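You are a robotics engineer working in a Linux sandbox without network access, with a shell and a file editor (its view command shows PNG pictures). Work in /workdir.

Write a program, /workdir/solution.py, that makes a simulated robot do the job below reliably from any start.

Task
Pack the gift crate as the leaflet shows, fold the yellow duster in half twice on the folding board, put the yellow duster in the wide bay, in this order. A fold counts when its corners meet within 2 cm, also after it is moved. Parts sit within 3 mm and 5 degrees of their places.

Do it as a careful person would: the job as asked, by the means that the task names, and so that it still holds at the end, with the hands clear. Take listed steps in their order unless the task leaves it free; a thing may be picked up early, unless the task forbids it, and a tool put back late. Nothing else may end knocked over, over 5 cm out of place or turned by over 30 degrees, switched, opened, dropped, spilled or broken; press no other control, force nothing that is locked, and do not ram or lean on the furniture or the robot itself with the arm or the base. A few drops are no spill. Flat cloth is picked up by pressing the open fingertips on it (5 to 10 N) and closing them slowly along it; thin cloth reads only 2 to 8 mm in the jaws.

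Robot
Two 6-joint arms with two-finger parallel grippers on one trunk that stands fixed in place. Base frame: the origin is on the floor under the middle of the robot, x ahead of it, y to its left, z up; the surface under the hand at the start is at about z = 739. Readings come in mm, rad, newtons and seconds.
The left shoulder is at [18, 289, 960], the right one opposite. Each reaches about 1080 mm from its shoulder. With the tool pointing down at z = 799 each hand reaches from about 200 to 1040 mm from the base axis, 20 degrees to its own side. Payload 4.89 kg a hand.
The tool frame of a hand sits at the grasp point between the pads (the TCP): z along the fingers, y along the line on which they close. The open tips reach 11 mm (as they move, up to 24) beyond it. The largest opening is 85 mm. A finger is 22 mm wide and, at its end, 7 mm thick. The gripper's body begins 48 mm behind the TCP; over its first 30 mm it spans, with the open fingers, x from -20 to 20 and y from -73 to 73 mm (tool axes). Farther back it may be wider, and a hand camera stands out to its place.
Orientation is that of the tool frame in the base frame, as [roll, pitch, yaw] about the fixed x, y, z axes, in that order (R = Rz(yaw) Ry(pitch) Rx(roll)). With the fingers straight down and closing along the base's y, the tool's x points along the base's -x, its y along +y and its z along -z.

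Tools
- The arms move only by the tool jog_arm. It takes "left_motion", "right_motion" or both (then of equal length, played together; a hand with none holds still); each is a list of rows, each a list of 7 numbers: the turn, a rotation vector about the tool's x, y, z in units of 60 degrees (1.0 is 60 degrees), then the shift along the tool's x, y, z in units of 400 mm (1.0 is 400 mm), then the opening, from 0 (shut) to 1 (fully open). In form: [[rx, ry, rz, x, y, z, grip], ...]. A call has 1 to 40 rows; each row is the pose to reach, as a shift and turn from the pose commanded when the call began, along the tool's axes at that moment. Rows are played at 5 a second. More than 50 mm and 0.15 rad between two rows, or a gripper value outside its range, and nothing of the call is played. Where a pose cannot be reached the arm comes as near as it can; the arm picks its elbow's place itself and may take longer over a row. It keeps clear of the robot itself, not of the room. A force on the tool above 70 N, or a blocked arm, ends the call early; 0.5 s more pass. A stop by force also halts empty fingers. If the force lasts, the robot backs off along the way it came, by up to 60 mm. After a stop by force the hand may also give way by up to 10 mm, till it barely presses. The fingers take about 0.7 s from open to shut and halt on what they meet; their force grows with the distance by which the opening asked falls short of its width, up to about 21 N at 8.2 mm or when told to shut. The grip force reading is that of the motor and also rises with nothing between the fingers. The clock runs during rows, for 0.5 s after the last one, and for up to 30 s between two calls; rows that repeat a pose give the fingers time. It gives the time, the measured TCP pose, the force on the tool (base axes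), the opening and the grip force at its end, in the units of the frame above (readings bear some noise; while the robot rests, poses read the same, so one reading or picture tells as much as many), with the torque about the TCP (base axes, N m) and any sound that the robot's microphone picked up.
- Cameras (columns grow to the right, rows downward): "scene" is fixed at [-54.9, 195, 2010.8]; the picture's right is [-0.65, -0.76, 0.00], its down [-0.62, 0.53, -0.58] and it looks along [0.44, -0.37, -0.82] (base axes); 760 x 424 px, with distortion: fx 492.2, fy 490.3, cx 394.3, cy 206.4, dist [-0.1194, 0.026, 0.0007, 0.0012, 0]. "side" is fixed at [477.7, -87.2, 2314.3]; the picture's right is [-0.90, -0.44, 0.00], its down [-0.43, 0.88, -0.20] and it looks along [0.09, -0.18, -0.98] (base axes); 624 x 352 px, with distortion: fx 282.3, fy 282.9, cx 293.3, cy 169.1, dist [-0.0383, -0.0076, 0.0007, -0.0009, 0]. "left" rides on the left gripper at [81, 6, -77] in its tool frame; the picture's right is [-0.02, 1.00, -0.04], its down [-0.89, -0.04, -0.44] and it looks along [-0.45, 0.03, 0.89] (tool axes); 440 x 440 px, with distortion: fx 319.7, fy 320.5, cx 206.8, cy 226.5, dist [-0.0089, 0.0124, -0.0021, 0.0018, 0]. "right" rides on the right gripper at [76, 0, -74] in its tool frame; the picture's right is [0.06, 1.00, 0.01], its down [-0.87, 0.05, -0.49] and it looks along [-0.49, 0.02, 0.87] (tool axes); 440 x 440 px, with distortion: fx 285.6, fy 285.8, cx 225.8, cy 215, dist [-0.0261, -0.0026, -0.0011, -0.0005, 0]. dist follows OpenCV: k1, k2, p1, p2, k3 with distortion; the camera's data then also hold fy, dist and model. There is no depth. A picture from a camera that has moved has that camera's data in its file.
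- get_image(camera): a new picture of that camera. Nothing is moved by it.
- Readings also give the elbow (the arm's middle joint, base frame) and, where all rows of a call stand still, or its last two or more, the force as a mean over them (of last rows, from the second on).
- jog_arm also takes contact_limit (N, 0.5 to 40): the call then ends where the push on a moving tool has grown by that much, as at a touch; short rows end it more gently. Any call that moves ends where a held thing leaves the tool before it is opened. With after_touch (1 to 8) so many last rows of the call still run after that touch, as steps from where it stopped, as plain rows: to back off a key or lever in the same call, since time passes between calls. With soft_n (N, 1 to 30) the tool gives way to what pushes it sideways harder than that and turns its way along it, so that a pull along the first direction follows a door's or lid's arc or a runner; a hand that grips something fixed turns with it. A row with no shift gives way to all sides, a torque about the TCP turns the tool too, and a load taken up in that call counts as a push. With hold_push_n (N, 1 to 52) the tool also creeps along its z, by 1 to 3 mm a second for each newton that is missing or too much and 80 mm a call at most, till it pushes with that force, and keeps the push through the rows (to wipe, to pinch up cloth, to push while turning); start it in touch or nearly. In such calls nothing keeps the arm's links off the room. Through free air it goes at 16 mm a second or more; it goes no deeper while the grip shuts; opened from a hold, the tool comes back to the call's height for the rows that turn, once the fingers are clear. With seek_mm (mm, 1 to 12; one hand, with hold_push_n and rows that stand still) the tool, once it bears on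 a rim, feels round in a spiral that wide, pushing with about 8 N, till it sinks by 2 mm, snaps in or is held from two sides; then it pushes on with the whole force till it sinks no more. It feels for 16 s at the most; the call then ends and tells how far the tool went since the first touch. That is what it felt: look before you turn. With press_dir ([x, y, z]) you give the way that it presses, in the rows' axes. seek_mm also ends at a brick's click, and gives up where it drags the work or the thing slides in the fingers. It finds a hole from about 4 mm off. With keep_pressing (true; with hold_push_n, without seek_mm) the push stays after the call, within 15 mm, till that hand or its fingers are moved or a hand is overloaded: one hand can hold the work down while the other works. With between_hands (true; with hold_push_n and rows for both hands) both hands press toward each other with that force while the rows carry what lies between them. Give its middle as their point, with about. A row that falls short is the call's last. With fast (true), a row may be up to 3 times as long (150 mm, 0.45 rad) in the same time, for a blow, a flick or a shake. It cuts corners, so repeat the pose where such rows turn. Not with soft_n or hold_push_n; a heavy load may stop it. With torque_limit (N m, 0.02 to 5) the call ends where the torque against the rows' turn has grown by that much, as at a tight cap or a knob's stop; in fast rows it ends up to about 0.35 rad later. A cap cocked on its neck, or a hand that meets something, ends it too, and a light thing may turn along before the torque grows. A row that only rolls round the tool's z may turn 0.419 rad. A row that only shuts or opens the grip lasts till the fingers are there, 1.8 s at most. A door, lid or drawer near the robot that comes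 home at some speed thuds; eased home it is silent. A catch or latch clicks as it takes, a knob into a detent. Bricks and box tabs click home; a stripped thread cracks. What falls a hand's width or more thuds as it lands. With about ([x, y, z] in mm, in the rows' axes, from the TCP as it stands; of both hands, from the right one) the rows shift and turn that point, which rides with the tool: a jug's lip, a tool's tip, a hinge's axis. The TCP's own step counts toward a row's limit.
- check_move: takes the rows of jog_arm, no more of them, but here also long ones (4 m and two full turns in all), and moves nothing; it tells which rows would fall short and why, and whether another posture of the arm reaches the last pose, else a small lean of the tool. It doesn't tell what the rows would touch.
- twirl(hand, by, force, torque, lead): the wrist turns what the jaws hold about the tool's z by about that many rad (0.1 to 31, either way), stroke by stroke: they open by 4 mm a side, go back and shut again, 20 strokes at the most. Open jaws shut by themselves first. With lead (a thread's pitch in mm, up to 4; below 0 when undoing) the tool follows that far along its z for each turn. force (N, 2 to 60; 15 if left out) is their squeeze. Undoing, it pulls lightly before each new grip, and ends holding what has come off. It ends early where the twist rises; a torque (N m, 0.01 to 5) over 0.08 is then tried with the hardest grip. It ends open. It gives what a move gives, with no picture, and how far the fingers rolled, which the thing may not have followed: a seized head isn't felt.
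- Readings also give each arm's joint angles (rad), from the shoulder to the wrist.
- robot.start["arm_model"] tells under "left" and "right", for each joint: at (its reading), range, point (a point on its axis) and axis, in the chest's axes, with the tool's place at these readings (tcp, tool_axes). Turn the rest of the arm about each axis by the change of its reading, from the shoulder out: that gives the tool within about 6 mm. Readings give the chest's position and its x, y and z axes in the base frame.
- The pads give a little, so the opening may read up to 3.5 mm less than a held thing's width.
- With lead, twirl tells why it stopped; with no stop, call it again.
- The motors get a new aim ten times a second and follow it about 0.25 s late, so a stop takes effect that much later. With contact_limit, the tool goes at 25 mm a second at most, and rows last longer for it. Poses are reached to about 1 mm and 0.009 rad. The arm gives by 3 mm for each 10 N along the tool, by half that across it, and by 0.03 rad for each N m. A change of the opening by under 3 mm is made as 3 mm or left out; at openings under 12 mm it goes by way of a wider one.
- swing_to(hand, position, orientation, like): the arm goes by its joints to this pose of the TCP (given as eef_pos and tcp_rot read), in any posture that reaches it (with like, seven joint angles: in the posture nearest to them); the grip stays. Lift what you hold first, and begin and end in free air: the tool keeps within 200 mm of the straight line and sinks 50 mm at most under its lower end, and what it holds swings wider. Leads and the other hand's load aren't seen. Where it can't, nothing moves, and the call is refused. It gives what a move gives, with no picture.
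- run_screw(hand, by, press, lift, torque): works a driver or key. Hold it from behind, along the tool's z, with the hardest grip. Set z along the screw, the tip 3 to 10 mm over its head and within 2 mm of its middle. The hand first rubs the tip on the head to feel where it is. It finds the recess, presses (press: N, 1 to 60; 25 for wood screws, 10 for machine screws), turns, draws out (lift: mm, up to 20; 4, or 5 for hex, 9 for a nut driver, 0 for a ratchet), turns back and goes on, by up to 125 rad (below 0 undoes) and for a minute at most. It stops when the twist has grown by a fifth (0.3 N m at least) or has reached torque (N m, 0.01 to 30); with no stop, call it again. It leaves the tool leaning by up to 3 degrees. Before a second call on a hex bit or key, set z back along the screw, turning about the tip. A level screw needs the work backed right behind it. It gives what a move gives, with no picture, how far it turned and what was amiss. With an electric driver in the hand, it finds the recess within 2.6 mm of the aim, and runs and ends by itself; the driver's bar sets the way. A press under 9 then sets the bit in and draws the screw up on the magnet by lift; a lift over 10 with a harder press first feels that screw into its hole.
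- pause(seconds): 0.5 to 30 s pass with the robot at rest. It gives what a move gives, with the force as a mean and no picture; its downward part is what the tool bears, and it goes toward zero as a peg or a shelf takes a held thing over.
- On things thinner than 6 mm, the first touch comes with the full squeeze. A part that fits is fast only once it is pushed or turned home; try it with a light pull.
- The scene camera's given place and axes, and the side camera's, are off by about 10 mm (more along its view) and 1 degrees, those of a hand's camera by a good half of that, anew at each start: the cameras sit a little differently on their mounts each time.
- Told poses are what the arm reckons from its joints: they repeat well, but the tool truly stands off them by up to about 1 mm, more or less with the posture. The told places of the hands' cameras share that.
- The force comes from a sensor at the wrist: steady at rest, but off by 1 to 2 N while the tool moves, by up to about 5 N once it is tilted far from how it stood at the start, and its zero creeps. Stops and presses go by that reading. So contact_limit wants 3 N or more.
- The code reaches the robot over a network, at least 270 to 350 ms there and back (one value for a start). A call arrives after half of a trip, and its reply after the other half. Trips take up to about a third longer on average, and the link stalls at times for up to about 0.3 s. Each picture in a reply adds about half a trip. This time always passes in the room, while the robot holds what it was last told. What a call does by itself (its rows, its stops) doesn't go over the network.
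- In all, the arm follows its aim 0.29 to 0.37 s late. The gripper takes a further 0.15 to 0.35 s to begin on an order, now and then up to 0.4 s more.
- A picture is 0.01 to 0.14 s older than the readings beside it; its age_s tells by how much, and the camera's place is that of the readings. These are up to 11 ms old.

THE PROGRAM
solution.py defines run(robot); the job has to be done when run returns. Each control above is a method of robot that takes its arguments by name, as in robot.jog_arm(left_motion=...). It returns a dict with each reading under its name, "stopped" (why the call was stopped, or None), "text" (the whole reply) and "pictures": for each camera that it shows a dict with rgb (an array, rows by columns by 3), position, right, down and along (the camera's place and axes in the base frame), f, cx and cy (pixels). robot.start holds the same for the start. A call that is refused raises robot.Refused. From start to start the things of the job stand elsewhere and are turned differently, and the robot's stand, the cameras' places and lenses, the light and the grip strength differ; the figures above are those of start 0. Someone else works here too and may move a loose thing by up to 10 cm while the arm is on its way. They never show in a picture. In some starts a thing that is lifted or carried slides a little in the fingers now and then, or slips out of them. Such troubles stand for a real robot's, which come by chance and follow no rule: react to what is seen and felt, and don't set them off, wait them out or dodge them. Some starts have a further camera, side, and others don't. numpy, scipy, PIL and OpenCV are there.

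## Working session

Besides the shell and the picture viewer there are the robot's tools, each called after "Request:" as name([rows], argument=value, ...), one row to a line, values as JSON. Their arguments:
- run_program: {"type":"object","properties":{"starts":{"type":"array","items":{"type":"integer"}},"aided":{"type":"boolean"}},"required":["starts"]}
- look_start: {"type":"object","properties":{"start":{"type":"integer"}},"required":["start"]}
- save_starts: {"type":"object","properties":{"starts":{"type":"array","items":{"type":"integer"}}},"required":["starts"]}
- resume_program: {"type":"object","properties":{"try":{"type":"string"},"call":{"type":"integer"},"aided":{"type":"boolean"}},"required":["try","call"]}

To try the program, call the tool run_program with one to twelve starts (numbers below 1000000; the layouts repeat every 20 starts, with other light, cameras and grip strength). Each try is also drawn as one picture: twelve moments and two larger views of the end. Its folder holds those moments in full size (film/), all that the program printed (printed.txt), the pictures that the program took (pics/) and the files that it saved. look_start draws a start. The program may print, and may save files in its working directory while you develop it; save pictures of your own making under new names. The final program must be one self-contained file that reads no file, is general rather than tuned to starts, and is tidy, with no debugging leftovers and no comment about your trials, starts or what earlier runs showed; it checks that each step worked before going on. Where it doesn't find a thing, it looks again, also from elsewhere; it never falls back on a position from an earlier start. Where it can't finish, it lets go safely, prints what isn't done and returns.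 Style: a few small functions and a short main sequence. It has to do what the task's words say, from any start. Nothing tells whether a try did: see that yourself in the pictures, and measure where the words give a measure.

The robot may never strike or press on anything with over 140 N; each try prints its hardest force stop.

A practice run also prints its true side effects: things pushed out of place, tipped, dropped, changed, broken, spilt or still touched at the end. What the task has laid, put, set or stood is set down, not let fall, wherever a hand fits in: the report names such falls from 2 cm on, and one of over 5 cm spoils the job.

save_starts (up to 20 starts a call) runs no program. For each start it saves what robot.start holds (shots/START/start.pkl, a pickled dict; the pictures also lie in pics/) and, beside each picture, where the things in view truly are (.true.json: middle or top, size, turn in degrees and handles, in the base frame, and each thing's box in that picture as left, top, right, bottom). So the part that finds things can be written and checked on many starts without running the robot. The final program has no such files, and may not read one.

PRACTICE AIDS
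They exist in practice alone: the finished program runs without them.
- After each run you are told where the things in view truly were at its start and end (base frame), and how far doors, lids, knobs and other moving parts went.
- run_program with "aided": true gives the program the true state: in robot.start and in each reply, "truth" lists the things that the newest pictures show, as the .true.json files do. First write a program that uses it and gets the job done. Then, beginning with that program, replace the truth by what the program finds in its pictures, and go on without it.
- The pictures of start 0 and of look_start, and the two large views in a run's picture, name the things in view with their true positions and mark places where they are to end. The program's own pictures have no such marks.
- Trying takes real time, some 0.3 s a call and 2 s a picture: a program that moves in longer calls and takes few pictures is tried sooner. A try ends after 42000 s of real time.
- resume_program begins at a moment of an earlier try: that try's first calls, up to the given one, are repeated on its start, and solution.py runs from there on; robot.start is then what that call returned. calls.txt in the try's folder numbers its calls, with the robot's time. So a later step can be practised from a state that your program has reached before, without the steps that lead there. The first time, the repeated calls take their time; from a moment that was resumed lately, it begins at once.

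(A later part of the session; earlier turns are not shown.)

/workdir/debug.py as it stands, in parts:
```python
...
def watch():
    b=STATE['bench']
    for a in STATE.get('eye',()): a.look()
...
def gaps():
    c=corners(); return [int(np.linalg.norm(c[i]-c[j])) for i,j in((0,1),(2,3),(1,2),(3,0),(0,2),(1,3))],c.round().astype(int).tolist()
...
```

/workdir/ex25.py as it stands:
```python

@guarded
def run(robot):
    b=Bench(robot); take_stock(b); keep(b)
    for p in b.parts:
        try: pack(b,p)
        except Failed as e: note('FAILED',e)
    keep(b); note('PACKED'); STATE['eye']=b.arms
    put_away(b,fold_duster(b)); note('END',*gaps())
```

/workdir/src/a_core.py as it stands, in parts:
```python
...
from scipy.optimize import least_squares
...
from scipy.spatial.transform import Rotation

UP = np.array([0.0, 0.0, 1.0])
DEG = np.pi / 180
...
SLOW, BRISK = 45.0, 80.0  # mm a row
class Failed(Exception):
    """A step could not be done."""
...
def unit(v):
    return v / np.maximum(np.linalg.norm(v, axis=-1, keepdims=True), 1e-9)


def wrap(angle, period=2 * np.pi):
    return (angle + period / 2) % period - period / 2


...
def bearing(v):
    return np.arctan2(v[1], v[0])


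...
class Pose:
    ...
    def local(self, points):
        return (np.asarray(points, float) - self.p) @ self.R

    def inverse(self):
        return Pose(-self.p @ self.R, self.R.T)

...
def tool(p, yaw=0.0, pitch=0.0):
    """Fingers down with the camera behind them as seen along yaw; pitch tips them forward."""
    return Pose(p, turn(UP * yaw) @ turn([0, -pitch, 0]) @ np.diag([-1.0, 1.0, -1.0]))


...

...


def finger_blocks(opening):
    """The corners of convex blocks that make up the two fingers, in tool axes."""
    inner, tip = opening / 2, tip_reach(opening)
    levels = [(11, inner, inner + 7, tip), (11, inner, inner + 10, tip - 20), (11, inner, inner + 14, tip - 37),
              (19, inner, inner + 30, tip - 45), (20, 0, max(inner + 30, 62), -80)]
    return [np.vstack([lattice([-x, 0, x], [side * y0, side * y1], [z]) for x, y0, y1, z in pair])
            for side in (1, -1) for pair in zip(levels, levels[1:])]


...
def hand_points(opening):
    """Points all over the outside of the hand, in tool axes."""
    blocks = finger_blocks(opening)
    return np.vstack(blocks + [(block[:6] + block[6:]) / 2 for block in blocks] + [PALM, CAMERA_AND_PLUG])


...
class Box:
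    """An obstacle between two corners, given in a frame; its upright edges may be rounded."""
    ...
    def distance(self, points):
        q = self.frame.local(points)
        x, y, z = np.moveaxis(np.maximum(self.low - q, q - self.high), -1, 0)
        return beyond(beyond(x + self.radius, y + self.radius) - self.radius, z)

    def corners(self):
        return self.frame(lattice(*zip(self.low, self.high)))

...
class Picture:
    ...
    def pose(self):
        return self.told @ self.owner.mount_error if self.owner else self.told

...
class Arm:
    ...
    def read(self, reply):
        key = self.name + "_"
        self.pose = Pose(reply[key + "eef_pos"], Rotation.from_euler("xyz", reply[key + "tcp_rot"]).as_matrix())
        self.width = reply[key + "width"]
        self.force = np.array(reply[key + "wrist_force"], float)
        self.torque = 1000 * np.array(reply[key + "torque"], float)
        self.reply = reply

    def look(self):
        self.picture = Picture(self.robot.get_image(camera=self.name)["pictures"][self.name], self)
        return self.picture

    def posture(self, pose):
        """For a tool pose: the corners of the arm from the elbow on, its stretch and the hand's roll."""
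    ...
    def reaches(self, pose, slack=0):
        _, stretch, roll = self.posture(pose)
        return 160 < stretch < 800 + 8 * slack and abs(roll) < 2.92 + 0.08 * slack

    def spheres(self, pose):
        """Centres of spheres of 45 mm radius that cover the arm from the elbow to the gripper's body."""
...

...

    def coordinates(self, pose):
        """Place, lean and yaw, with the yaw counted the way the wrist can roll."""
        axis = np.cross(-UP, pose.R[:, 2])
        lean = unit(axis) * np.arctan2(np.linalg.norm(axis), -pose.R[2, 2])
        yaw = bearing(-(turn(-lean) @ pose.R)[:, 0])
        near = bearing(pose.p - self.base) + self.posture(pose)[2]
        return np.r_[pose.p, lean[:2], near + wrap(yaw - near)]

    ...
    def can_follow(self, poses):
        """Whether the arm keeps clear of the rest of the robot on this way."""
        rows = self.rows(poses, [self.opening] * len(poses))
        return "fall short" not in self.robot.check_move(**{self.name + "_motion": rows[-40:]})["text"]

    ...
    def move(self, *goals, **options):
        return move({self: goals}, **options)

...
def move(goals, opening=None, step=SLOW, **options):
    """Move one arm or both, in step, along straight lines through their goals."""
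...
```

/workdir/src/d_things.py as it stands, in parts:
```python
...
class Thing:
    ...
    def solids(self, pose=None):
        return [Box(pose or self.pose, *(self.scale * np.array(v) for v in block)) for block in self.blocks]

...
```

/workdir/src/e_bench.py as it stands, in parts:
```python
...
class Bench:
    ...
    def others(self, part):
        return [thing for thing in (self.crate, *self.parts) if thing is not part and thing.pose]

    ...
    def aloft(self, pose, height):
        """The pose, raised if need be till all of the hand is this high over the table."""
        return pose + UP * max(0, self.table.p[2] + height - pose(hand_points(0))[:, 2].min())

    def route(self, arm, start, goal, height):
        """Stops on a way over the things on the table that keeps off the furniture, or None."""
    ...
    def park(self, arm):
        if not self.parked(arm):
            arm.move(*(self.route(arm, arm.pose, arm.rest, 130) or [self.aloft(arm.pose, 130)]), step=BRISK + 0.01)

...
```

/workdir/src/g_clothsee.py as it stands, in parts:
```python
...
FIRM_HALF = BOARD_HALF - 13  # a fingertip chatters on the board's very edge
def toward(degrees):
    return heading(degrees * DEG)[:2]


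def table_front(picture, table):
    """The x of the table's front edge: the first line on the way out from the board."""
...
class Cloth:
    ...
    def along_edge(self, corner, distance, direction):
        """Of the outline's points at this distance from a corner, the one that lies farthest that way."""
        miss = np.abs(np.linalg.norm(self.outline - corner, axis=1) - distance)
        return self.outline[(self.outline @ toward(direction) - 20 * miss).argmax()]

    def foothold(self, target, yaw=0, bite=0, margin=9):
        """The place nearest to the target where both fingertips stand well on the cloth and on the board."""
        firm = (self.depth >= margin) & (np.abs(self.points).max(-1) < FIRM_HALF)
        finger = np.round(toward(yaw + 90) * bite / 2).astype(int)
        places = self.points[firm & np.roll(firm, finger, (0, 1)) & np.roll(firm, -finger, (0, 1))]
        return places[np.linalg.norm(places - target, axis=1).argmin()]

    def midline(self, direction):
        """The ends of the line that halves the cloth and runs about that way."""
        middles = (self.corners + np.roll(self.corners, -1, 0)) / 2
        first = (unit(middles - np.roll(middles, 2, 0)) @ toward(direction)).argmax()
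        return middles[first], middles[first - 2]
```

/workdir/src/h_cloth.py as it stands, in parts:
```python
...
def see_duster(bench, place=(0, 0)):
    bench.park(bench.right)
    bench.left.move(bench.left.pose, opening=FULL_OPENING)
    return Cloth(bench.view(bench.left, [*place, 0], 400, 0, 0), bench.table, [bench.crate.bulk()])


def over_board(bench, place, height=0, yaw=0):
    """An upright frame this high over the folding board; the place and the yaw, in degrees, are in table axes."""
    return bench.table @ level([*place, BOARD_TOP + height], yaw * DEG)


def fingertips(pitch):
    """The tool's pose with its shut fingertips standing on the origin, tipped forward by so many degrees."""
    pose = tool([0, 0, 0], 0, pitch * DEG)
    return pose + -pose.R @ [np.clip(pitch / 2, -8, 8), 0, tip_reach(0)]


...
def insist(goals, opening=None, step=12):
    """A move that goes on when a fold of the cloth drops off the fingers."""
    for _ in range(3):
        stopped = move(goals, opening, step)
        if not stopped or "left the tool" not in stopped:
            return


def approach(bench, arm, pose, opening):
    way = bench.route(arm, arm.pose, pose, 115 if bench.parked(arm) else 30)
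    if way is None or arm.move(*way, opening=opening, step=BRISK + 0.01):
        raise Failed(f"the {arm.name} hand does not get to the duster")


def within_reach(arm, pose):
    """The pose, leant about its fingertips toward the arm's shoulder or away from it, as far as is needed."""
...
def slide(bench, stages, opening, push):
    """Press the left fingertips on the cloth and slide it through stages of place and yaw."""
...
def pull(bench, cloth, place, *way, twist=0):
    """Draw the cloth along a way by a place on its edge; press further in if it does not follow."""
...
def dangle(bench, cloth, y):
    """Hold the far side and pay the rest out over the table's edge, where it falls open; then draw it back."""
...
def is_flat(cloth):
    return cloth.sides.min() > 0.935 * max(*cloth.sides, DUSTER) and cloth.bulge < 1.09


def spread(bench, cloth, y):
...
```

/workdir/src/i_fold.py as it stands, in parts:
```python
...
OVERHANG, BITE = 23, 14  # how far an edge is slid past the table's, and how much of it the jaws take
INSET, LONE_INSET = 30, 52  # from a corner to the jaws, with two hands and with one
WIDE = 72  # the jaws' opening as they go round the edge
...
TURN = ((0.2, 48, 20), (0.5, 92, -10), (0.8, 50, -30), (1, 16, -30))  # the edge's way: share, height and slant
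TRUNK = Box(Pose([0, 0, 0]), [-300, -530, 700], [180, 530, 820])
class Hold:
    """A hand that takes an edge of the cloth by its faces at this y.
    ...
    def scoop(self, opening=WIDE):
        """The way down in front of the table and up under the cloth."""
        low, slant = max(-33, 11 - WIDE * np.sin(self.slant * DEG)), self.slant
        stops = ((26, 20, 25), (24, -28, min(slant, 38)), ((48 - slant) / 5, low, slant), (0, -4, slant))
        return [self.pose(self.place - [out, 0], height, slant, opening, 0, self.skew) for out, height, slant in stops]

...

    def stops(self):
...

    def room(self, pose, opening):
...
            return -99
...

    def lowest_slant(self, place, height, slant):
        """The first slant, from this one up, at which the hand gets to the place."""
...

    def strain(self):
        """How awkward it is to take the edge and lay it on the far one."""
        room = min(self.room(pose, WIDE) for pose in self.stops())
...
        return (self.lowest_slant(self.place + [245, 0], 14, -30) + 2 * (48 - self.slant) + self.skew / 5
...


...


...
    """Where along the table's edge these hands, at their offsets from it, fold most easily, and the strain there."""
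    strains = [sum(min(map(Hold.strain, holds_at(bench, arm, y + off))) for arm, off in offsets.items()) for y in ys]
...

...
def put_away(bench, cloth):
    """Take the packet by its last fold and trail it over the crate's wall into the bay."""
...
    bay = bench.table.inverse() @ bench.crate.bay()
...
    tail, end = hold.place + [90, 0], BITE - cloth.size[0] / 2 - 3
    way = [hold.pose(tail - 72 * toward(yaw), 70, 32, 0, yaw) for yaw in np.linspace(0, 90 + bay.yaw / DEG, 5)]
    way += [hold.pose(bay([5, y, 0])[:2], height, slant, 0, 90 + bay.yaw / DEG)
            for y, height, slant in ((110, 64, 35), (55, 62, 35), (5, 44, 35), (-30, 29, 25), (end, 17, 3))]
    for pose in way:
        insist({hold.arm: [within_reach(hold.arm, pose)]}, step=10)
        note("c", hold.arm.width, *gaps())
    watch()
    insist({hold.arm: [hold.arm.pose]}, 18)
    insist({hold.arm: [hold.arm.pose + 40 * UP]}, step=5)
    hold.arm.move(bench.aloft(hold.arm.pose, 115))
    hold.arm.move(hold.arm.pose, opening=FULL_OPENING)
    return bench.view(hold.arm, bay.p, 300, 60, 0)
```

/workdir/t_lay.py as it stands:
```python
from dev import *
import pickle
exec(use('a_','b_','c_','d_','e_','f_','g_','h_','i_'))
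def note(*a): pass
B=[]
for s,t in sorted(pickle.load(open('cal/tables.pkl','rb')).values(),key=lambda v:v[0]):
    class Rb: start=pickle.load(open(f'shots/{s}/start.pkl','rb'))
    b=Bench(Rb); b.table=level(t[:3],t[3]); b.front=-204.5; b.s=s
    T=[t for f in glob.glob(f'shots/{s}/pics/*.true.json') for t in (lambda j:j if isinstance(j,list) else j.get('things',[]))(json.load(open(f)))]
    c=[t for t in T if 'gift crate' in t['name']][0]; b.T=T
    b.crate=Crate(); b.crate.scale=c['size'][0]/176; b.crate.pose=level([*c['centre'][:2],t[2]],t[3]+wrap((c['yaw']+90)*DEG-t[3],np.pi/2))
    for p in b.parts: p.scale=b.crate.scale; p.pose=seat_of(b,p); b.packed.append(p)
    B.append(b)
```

View /workdir/v/a.png

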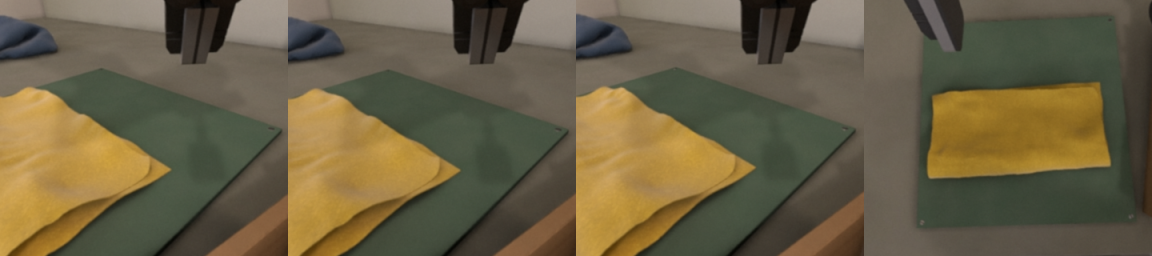

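```bash
cd /workdir; cp src/i_fold.py old7_fold.py; python3 - <<'E'
p='src/a_core.py'; s=open(p).read()
old=s[s.index('    def spheres(self'):s.index('    def coordinates')]
new='''    def spheres(self, pose):
        """Centres of spheres of 45 mm radius that cover the arm from the elbow to the gripper's body."""
        return beads(self.posture(pose)[0])

    def shoulder(self, pose):
        """Points along the middle of the shoulder and the upper arm, which stands out to the inner side."""
        elbow, end, outside = self.posture(pose)[0][:3]
        inward = 138 * unit(end - outside)
        return beads([self.base - 160 * UP, self.base, self.base + inward, elbow + inward])

'''
s=s.replace(old,new)
s=s.replace('''def finger_blocks(''','''def beads(corners):
    """Points at most 35 mm apart along a polyline."""
    return np.concatenate([np.linspace(a, b, 2 + int(np.linalg.norm(b - a) / 35)) for a, b in zip(corners, corners[1:])])


def finger_blocks(''')
open(p,'w').write(s)

p='src/i_fold.py'; s=open(p).read()
head=s[:s.index('    def stops(self)')]
rest='''    def raised(self):
        """Holding the edge up, out of the other arm's way."""
        return self.pose(self.place + [3, 0], 10, 15)

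    def stops(self):
        return self.scoop() + [self.scoop(0)[-1], self.raised()]

    def room(self, pose, opening):
        """The margin that the arm has to the trunk, the other shoulder, the table and the things on it."""
        arm, bench, other = self.arm, self.bench, self.bench.other(self.arm)
        if not arm.reaches(pose):
            return -99
        spheres, hand, shoulder = arm.spheres(pose), pose(hand_points(opening)), other.shoulder(other.rest)
        return min(arm.posture(pose)[1] - 155, TRUNK.distance(spheres).min() - 22,
                   cdist(spheres, shoulder).min() - 125, cdist(hand, shoulder).min() - 80,
                   Box(bench.table, [bench.front, -700, -60], [500, 900, 0]).distance(spheres).min() - 65,
                   min(box.distance(hand).min() for thing in bench.others(None) for box in thing.solids()) - 10)

    def lowest_slant(self, place, height, slant):
        """The first slant, from this one up, at which the hand gets to the place."""
        return next((s for s in range(slant, 50, 5) if self.room(self.pose(place, height, s), 16) > -5), 99)

    def strain(self):
        """How awkward it is to take the edge and lay it on the far one."""
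        room = min(self.room(pose, WIDE) for pose in self.stops())
        if room < -8:
            return np.inf
        return (self.lowest_slant(self.place + [245, 0], 14, -30) + 2 * (48 - self.slant) + self.skew / 5
                + abs(self.lean - 30) / 5 + 3 * max(20 - room, 0))


def holds_at(bench, arm, y, leans=None):
    return [Hold(bench, arm, y, lean, skew, slant) for lean in leans or LEANS[arm.name]
            for skew in range(0, min(lean, 30) + 1, 15) for slant in (48, 40)]


def best_place(bench, offsets, ys):
    """Where along the table's edge these hands, at their offsets from it, fold most easily, and the strain there."""
    strains = [sum(min(map(Hold.strain, holds_at(bench, arm, y + off))) for arm, off in offsets.items()) for y in ys]
    return min(zip(ndimage.maximum_filter1d(strains, 3) + np.abs(np.subtract(ys, 15)) / 3, ys))


def reach_out(bench, holds):
    """Bring the hand to the table's edge for the easiest of these holds that the arm can manage."""
    for hold in sorted(holds, key=Hold.strain):
        arm, stops = hold.arm, hold.stops()
        way = hold.strain() < np.inf and bench.route(arm, arm.pose, stops[0], 115)
        if way and arm.can_follow(way + stops):
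            arm.move(*way, opening=WIDE, step=BRISK + 0.01)
            note("hold", arm.name, round(hold.place[1]), hold.lean, hold.skew, hold.slant, round(hold.strain()))
            return hold
    raise Failed("no hand gets at the duster's edge")


def near_edge(cloth, inset):
    """The point of the near edge this far from its left corner, or from its right one if below 0."""
    return cloth.along_edge(cloth.corners[1 if inset > 0 else 2], abs(inset), 180 + 45 * np.sign(inset))


def offer(bench, cloth, edge, yaw, y, opening=72):
    """Slide the cloth out of this yaw till a point of its edge juts over the table's, with the cloth's middle at y."""
    goal = bench.front - OVERHANG
    ahead = 6 - FIRM_HALF - goal + (edge - cloth.centre) @ toward(yaw)
    grip = cloth.foothold(cloth.centre + ahead * toward(yaw), yaw, opening + 8)
    x = goal + (grip - edge) @ toward(yaw)
    note("edge", edge, round(yaw))
    return slide(bench, [(grip, yaw), ([(grip[0] + x) / 2, y], 0), ([x, y], 0)], opening, 12)


def take_edge(hold):
    """Scoop the edge up and shut the jaws on it. Tells whether they hold it."""
    arm = hold.arm
    if arm.move(*hold.scoop()[1:], step=12):
        return False
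    for width in (54, 36, 18, 0):
        insist({arm: [hold.scoop(width)[-1]]}, width, step=5)
    insist({arm: [hold.raised()]}, step=8)
    note("took", arm.width, *gaps()); arm.look()
    return arm.width > 0.4


def put_back(hold):
    insist({hold.arm: [hold.raised(), hold.scoop(0)[-1]]}, step=10)
    insist({hold.arm: [hold.scoop(18)[-1]]}, 18)
    insist({hold.arm: [hold.scoop(18)[0], hold.bench.aloft(hold.scoop(18)[0], 60)]})


def turn_over(goals):
    """Carry the held edge over like a page, so that the lower half stays put, and let go. Tells whether it held."""
    def go(share, height, slant, step):
        poses = {}
        for hold, goal in goals.items():
            place = hold.place + share * (goal - hold.place)
            poses[hold.arm] = [hold.pose(place, height, min(hold.lowest_slant(place, height, slant), 48))]
        insist(poses, step=step)
        note("p", share, [hold.arm.width for hold in goals], *gaps())

    for stage in TURN:
        if min(hold.arm.width for hold in goals) < 0.4:
            return False
        go(*stage, 10)
    insist({hold.arm: [hold.arm.pose] for hold in goals}, 16)
    go(1.09, 22, -30, 5)
    go(1.05, 70, 0, 15)
    watch()
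    return True


def fold(bench, cloth, insets):
    """Lay the near edge on the far one. Each hand takes it this far from the left corner, or from the right if below 0."""
    far_left, near_left, near_right, far_right = cloth.corners
    bench.park(bench.other(next(iter(insets))))
    goals, taken = {}, True
    for arm, inset in insets.items():
        near, far = (near_left, far_left) if inset > 0 else (near_right, far_right)
        if taken:
            hold = reach_out(bench, holds_at(bench, arm, near[1] - inset))
            goals[hold], taken = far - [BITE, inset + 2], take_edge(hold)
    if not (taken and turn_over(goals)):
        note("PUT BACK")
        insist({hold.arm: [hold.pose(hold.place + [60, 0], 60, 20)] for hold in goals if taken})
        for hold in reversed(goals):
            put_back(hold)
            bench.park(hold.arm)
    return see_duster(bench, [-50, cloth.centre[1]])


def pat(bench, cloth, corners, layers):
    """Lay curled corners flat with the fingertips, coming down on them from the inside."""
    arm = bench.left
    for corner in corners:
        outward = cloth.yaw + 45 + 90 * corner
        start, end = (over_board(bench, cloth.corners[corner] - (7 + rise) * toward(outward), layers - 0.5 + rise,
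                                 wrap(outward + 90, 180)) @ fingertips(0) for rise in (36, 0))
        approach(bench, arm, within_reach(arm, start), 0)
        insist({arm: [within_reach(arm, pose) for pose in (end, end, end, end + 40 * UP)]}, step=7)
        note("pat", *gaps())
    return see_duster(bench, [-50, cloth.centre[1]])


def first_fold(bench, cloth, y):
    if abs(cloth.centre[1] - y) > 15:
        cloth = dangle(bench, cloth, y)
    left, right = near_edge(cloth, INSET), near_edge(cloth, -INSET)
    cloth = offer(bench, cloth, (left + right) / 2, bearing(left - right) / DEG - 90, (cloth.centre[1] + y) / 2)
    return pat(bench, fold(bench, cloth, {bench.right: -INSET, bench.left: INSET}), (3, 0), 2)


def lengthwise(cloth):
    """The direction of the once-folded cloth, in degrees."""
    return bearing(np.subtract(*cloth.midline(20))) / DEG


def turn_strip(bench, cloth, y):
    """Pull the once-folded cloth round by its ends till it lies along x with its open side on the right."""
    cloth = pull(bench, cloth, cloth.midline(80)[0], [60, 120], [135, y / 2 + 40], twist=-40)
    note("turn", *gaps())
    for x in (-140, 135, -140, 135, -140):
        end = cloth.midline(200 if x < 0 else 20)[0]
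        cloth = pull(bench, cloth, end, [x, y] + (end - [x, y]) * [0.5, 0.15], [x, y], twist=-lengthwise(cloth))
        note("turn", *gaps())
        if x < 0 and all(abs(end[1] - y) < 26 for end in cloth.midline(0)):
            break
    return cloth


def second_fold(bench, cloth):
    plans = [(best_place(bench, {arm: -15}, range(-70, 91, 10)), arm) for arm in bench.arms[::-1]]
    (_, y), arm = min(plans, key=lambda plan: plan[0])
    note("fold2", arm.name, y)
    cloth = turn_strip(bench, cloth, y)
    cloth = offer(bench, cloth, near_edge(cloth, -LONE_INSET), lengthwise(cloth), y)
    return pat(bench, fold(bench, cloth, {arm: -LONE_INSET}), (3,), 4)


def put_away(bench, cloth):
    """Take the packet by its last fold and trail it over the crate's wall into the bay."""
    cloth = offer(bench, cloth, cloth.midline(180)[0], cloth.yaw, -60, 36)
    bench.park(bench.left)
    hold = reach_out(bench, holds_at(bench, bench.right, cloth.middle[1] - 10, leans=(0, 15, 25)))
    bay = bench.table.inverse() @ bench.crate.bay()
    take_edge(hold)
'''
tail=s[s.index('    tail, end = hold.place'):]
s=head+rest+tail
s=s.replace('TURN = (','LEANS = {"left": (30, 45, 55), "right": (0, 15, 30, 45)}\nTURN = (',1)
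open(p,'w').write(s)
p='src/a_core.py'; s=open(p).read()
s=s.replace('from scipy.spatial.transform','from scipy.spatial.distance import cdist\nfrom scipy.spatial.transform'); open(p,'w').write(s)
E
cat > src/j_main.py <<'E'


# ---------------------------------------------------------------- the job

def prepare_folding(bench):
    """Find the table's edge and the best place along it; the left arm now rests with its shoulder turned away."""
    see_duster(bench, [-70, 0])
    bench.front = table_front(bench.left.picture, bench.table)
    bench.left.rest = tool(bench.table([-790, bench.table.local(bench.left.base)[1] + 400, 300]), 120 * DEG)
    return best_place(bench, {bench.left: 100, bench.right: -100}, range(-20, 71, 10))[1]


def fold_duster(bench):
    y = prepare_folding(bench)
    cloth = spread(bench, see_duster(bench), y)
    note("FLAT", is_flat(cloth), bench.front, y)
    cloth = first_fold(bench, cloth, y)
    note("FOLD1", *gaps())
    cloth = second_fold(bench, cloth)
    note("FOLD2", *gaps())
    return cloth
E
cat > t_e4.py <<'E'
from t_lay import *
import time
def show(b,arm,y,leans=None):
    h=min(holds_at(b,arm,y,leans),key=Hold.strain); return '%s%2d/%2d/%2d r%3d s%3d'%(arm.name[0],h.lean,h.skew,h.slant,min(h.room(p,72) for p in h.stops()),h.lowest_slant(h.place+[245,0],14,-30))
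for b in sorted(B,key=lambda b:b.table([-204,-80,0])[0]):
    L,R=b.arms; t0=time.time()
    L.rest=tool(b.table([-790,b.table.local(L.base)[1]+400,300]),120*DEG)
    y=best_place(b,{L:100,R:-100},range(-20,71,10))[1]
    (_,y2),arm=min([(best_place(b,{arm:-15},range(-70,91,10)),arm) for arm in b.arms[::-1]],key=lambda p:p[0])
    wall=b.table.local(b.crate.pose(b.crate.scale*b.crate.outer))[:2,1].round()
    print('%2d'%(b.s%20),'%3d'%y,show(b,L,y+100),show(b,R,y-100),'| %3d'%y2,show(b,arm,y2-15),'|',show(b,R,-70,(0,15,25)),wall,round(time.time()-t0))
E
python3 t_e4.py
```

```text
 2 -20 l45/ 0/48 r 18 s-30 r15/ 0/40 r 13 s  0 |  80 l55/15/48 r 13 s-30 | r15/ 0/40 r  7 s 15 [-175. -205.] 5
 3  40 l45/ 0/48 r 18 s-30 r30/15/40 r 15 s-30 | -70 r30/30/40 r 26 s-30 | r25/15/40 r 23 s-30 [-163. -213.] 4
 8  30 l45/ 0/48 r 18 s-30 r45/30/40 r 25 s-15 | -10 r45/30/40 r 29 s  0 | r25/15/40 r 19 s  5 [-166. -201.] 5
18  70 l45/ 0/48 r 18 s-30 r45/15/48 r 16 s-20 | -40 r45/15/48 r 19 s-25 | r25/15/40 r 30 s-10 [-219. -161.] 5
10  10 l45/15/48 r 26 s-30 r 0/ 0/48 r 36 s-25 |  10 r30/15/40 r 21 s-30 | r 0/ 0/48 r 37 s-20 [-195. -184.] 6
16  60 l55/15/48 r 13 s-30 r 0/ 0/48 r 19 s-30 |  10 r 0/ 0/48 r 21 s-30 | r 0/ 0/48 r 17 s-30 [-197. -219.] 5
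 5  20 l45/15/48 r 26 s-30 r30/15/40 r 22 s  0 |  60 l55/15/48 r 13 s-30 | r25/15/40 r 24 s  5 [-178. -178.] 6
 9  40 l45/ 0/48 r 18 s-30 r45/15/48 r 24 s  0 | -30 r45/15/48 r 22 s  5 | r25/15/40 r 28 s 10 [-181. -165.] 5
11  10 l55/30/48 r 23 s-30 r 0/ 0/48 r 26 s-30 |  10 r 0/ 0/48 r 31 s-30 | r 0/ 0/48 r 28 s-30 [-166. -183.] 6
12  20 l45/15/48 r 26 s-30 r45/30/48 r 21 s-15 |  90 l45/ 0/48 r 18 s-30 | r25/15/40 r 30 s  5 [-181. -224.] 6
 4  10 l55/30/48 r 23 s-30 r 0/ 0/48 r 18 s-25 |  10 r30/15/40 r 22 s-30 | r 0/ 0/48 r 19 s-20 [-168. -238.] 6
14  10 l45/15/48 r 26 s-30 r45/30/48 r 23 s-25 |  90 l45/ 0/48 r 18 s-30 | r25/ 0/40 r 26 s  0 [-187. -220.] 6
13   0 l45/15/48 r 26 s-30 r30/ 0/48 r 20 s 25 |  40 l55/30/48 r 23 s-30 | r25/ 0/40 r 37 s 40 [-198. -209.] 6
15  40 l45/ 0/48 r 18 s-30 r45/30/48 r 26 s-30 |  10 r45/30/48 r 29 s-30 | r 0/ 0/48 r 30 s-20 [-204. -187.] 6
 6  10 l45/ 0/48 r 18 s-30 r 0/ 0/48 r 31 s-30 |  10 r15/15/48 r 22 s-30 | r 0/ 0/48 r 34 s-25 [-208. -214.] 6
17  20 l55/30/48 r 23 s-30 r30/15/48 r 20 s-30 |  10 r30/ 0/48 r 26 s-30 | r25/15/48 r 17 s-30 [-195. -242.] 6
 1  20 l45/15/48 r 26 s-30 r30/ 0/48 r 30 s-30 |  10 r30/ 0/48 r 27 s-30 | r25/ 0/48 r 25 s-30 [-181. -181.] 8
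 0  10 l45/15/48 r 26 s-30 r30/ 0/48 r 27 s-30 |  10 l45/15/48 r 21 s-30 | r25/ 0/48 r 29 s-30 [-173. -231.] 7
19  20 l45/15/48 r 24 s-30 r30/ 0/48 r 32 s-30 |  10 r45/30/48 r 34 s-30 | r25/ 0/48 r 38 s-25 [-171. -214.] 7
 7  10 l30/ 0/48 r 37 s-30 r30/ 0/48 r 26 s-30 |  10 r30/ 0/48 r 21 s-30 | r25/ 0/48 r 33 s-30 [-175. -180.] 7
```

```bash
cd /workdir && wc -l src/*.py debug.py ex25.py
```

```text
  345 src/a_core.py
   52 src/b_calib.py
  109 src/c_vision.py
  217 src/d_things.py
  118 src/e_bench.py
  356 src/f_pack.py
   71 src/g_clothsee.py
  136 src/h_cloth.py
  230 src/i_fold.py
   21 src/j_main.py
  107 debug.py
    9 ex25.py
 1771 total
```

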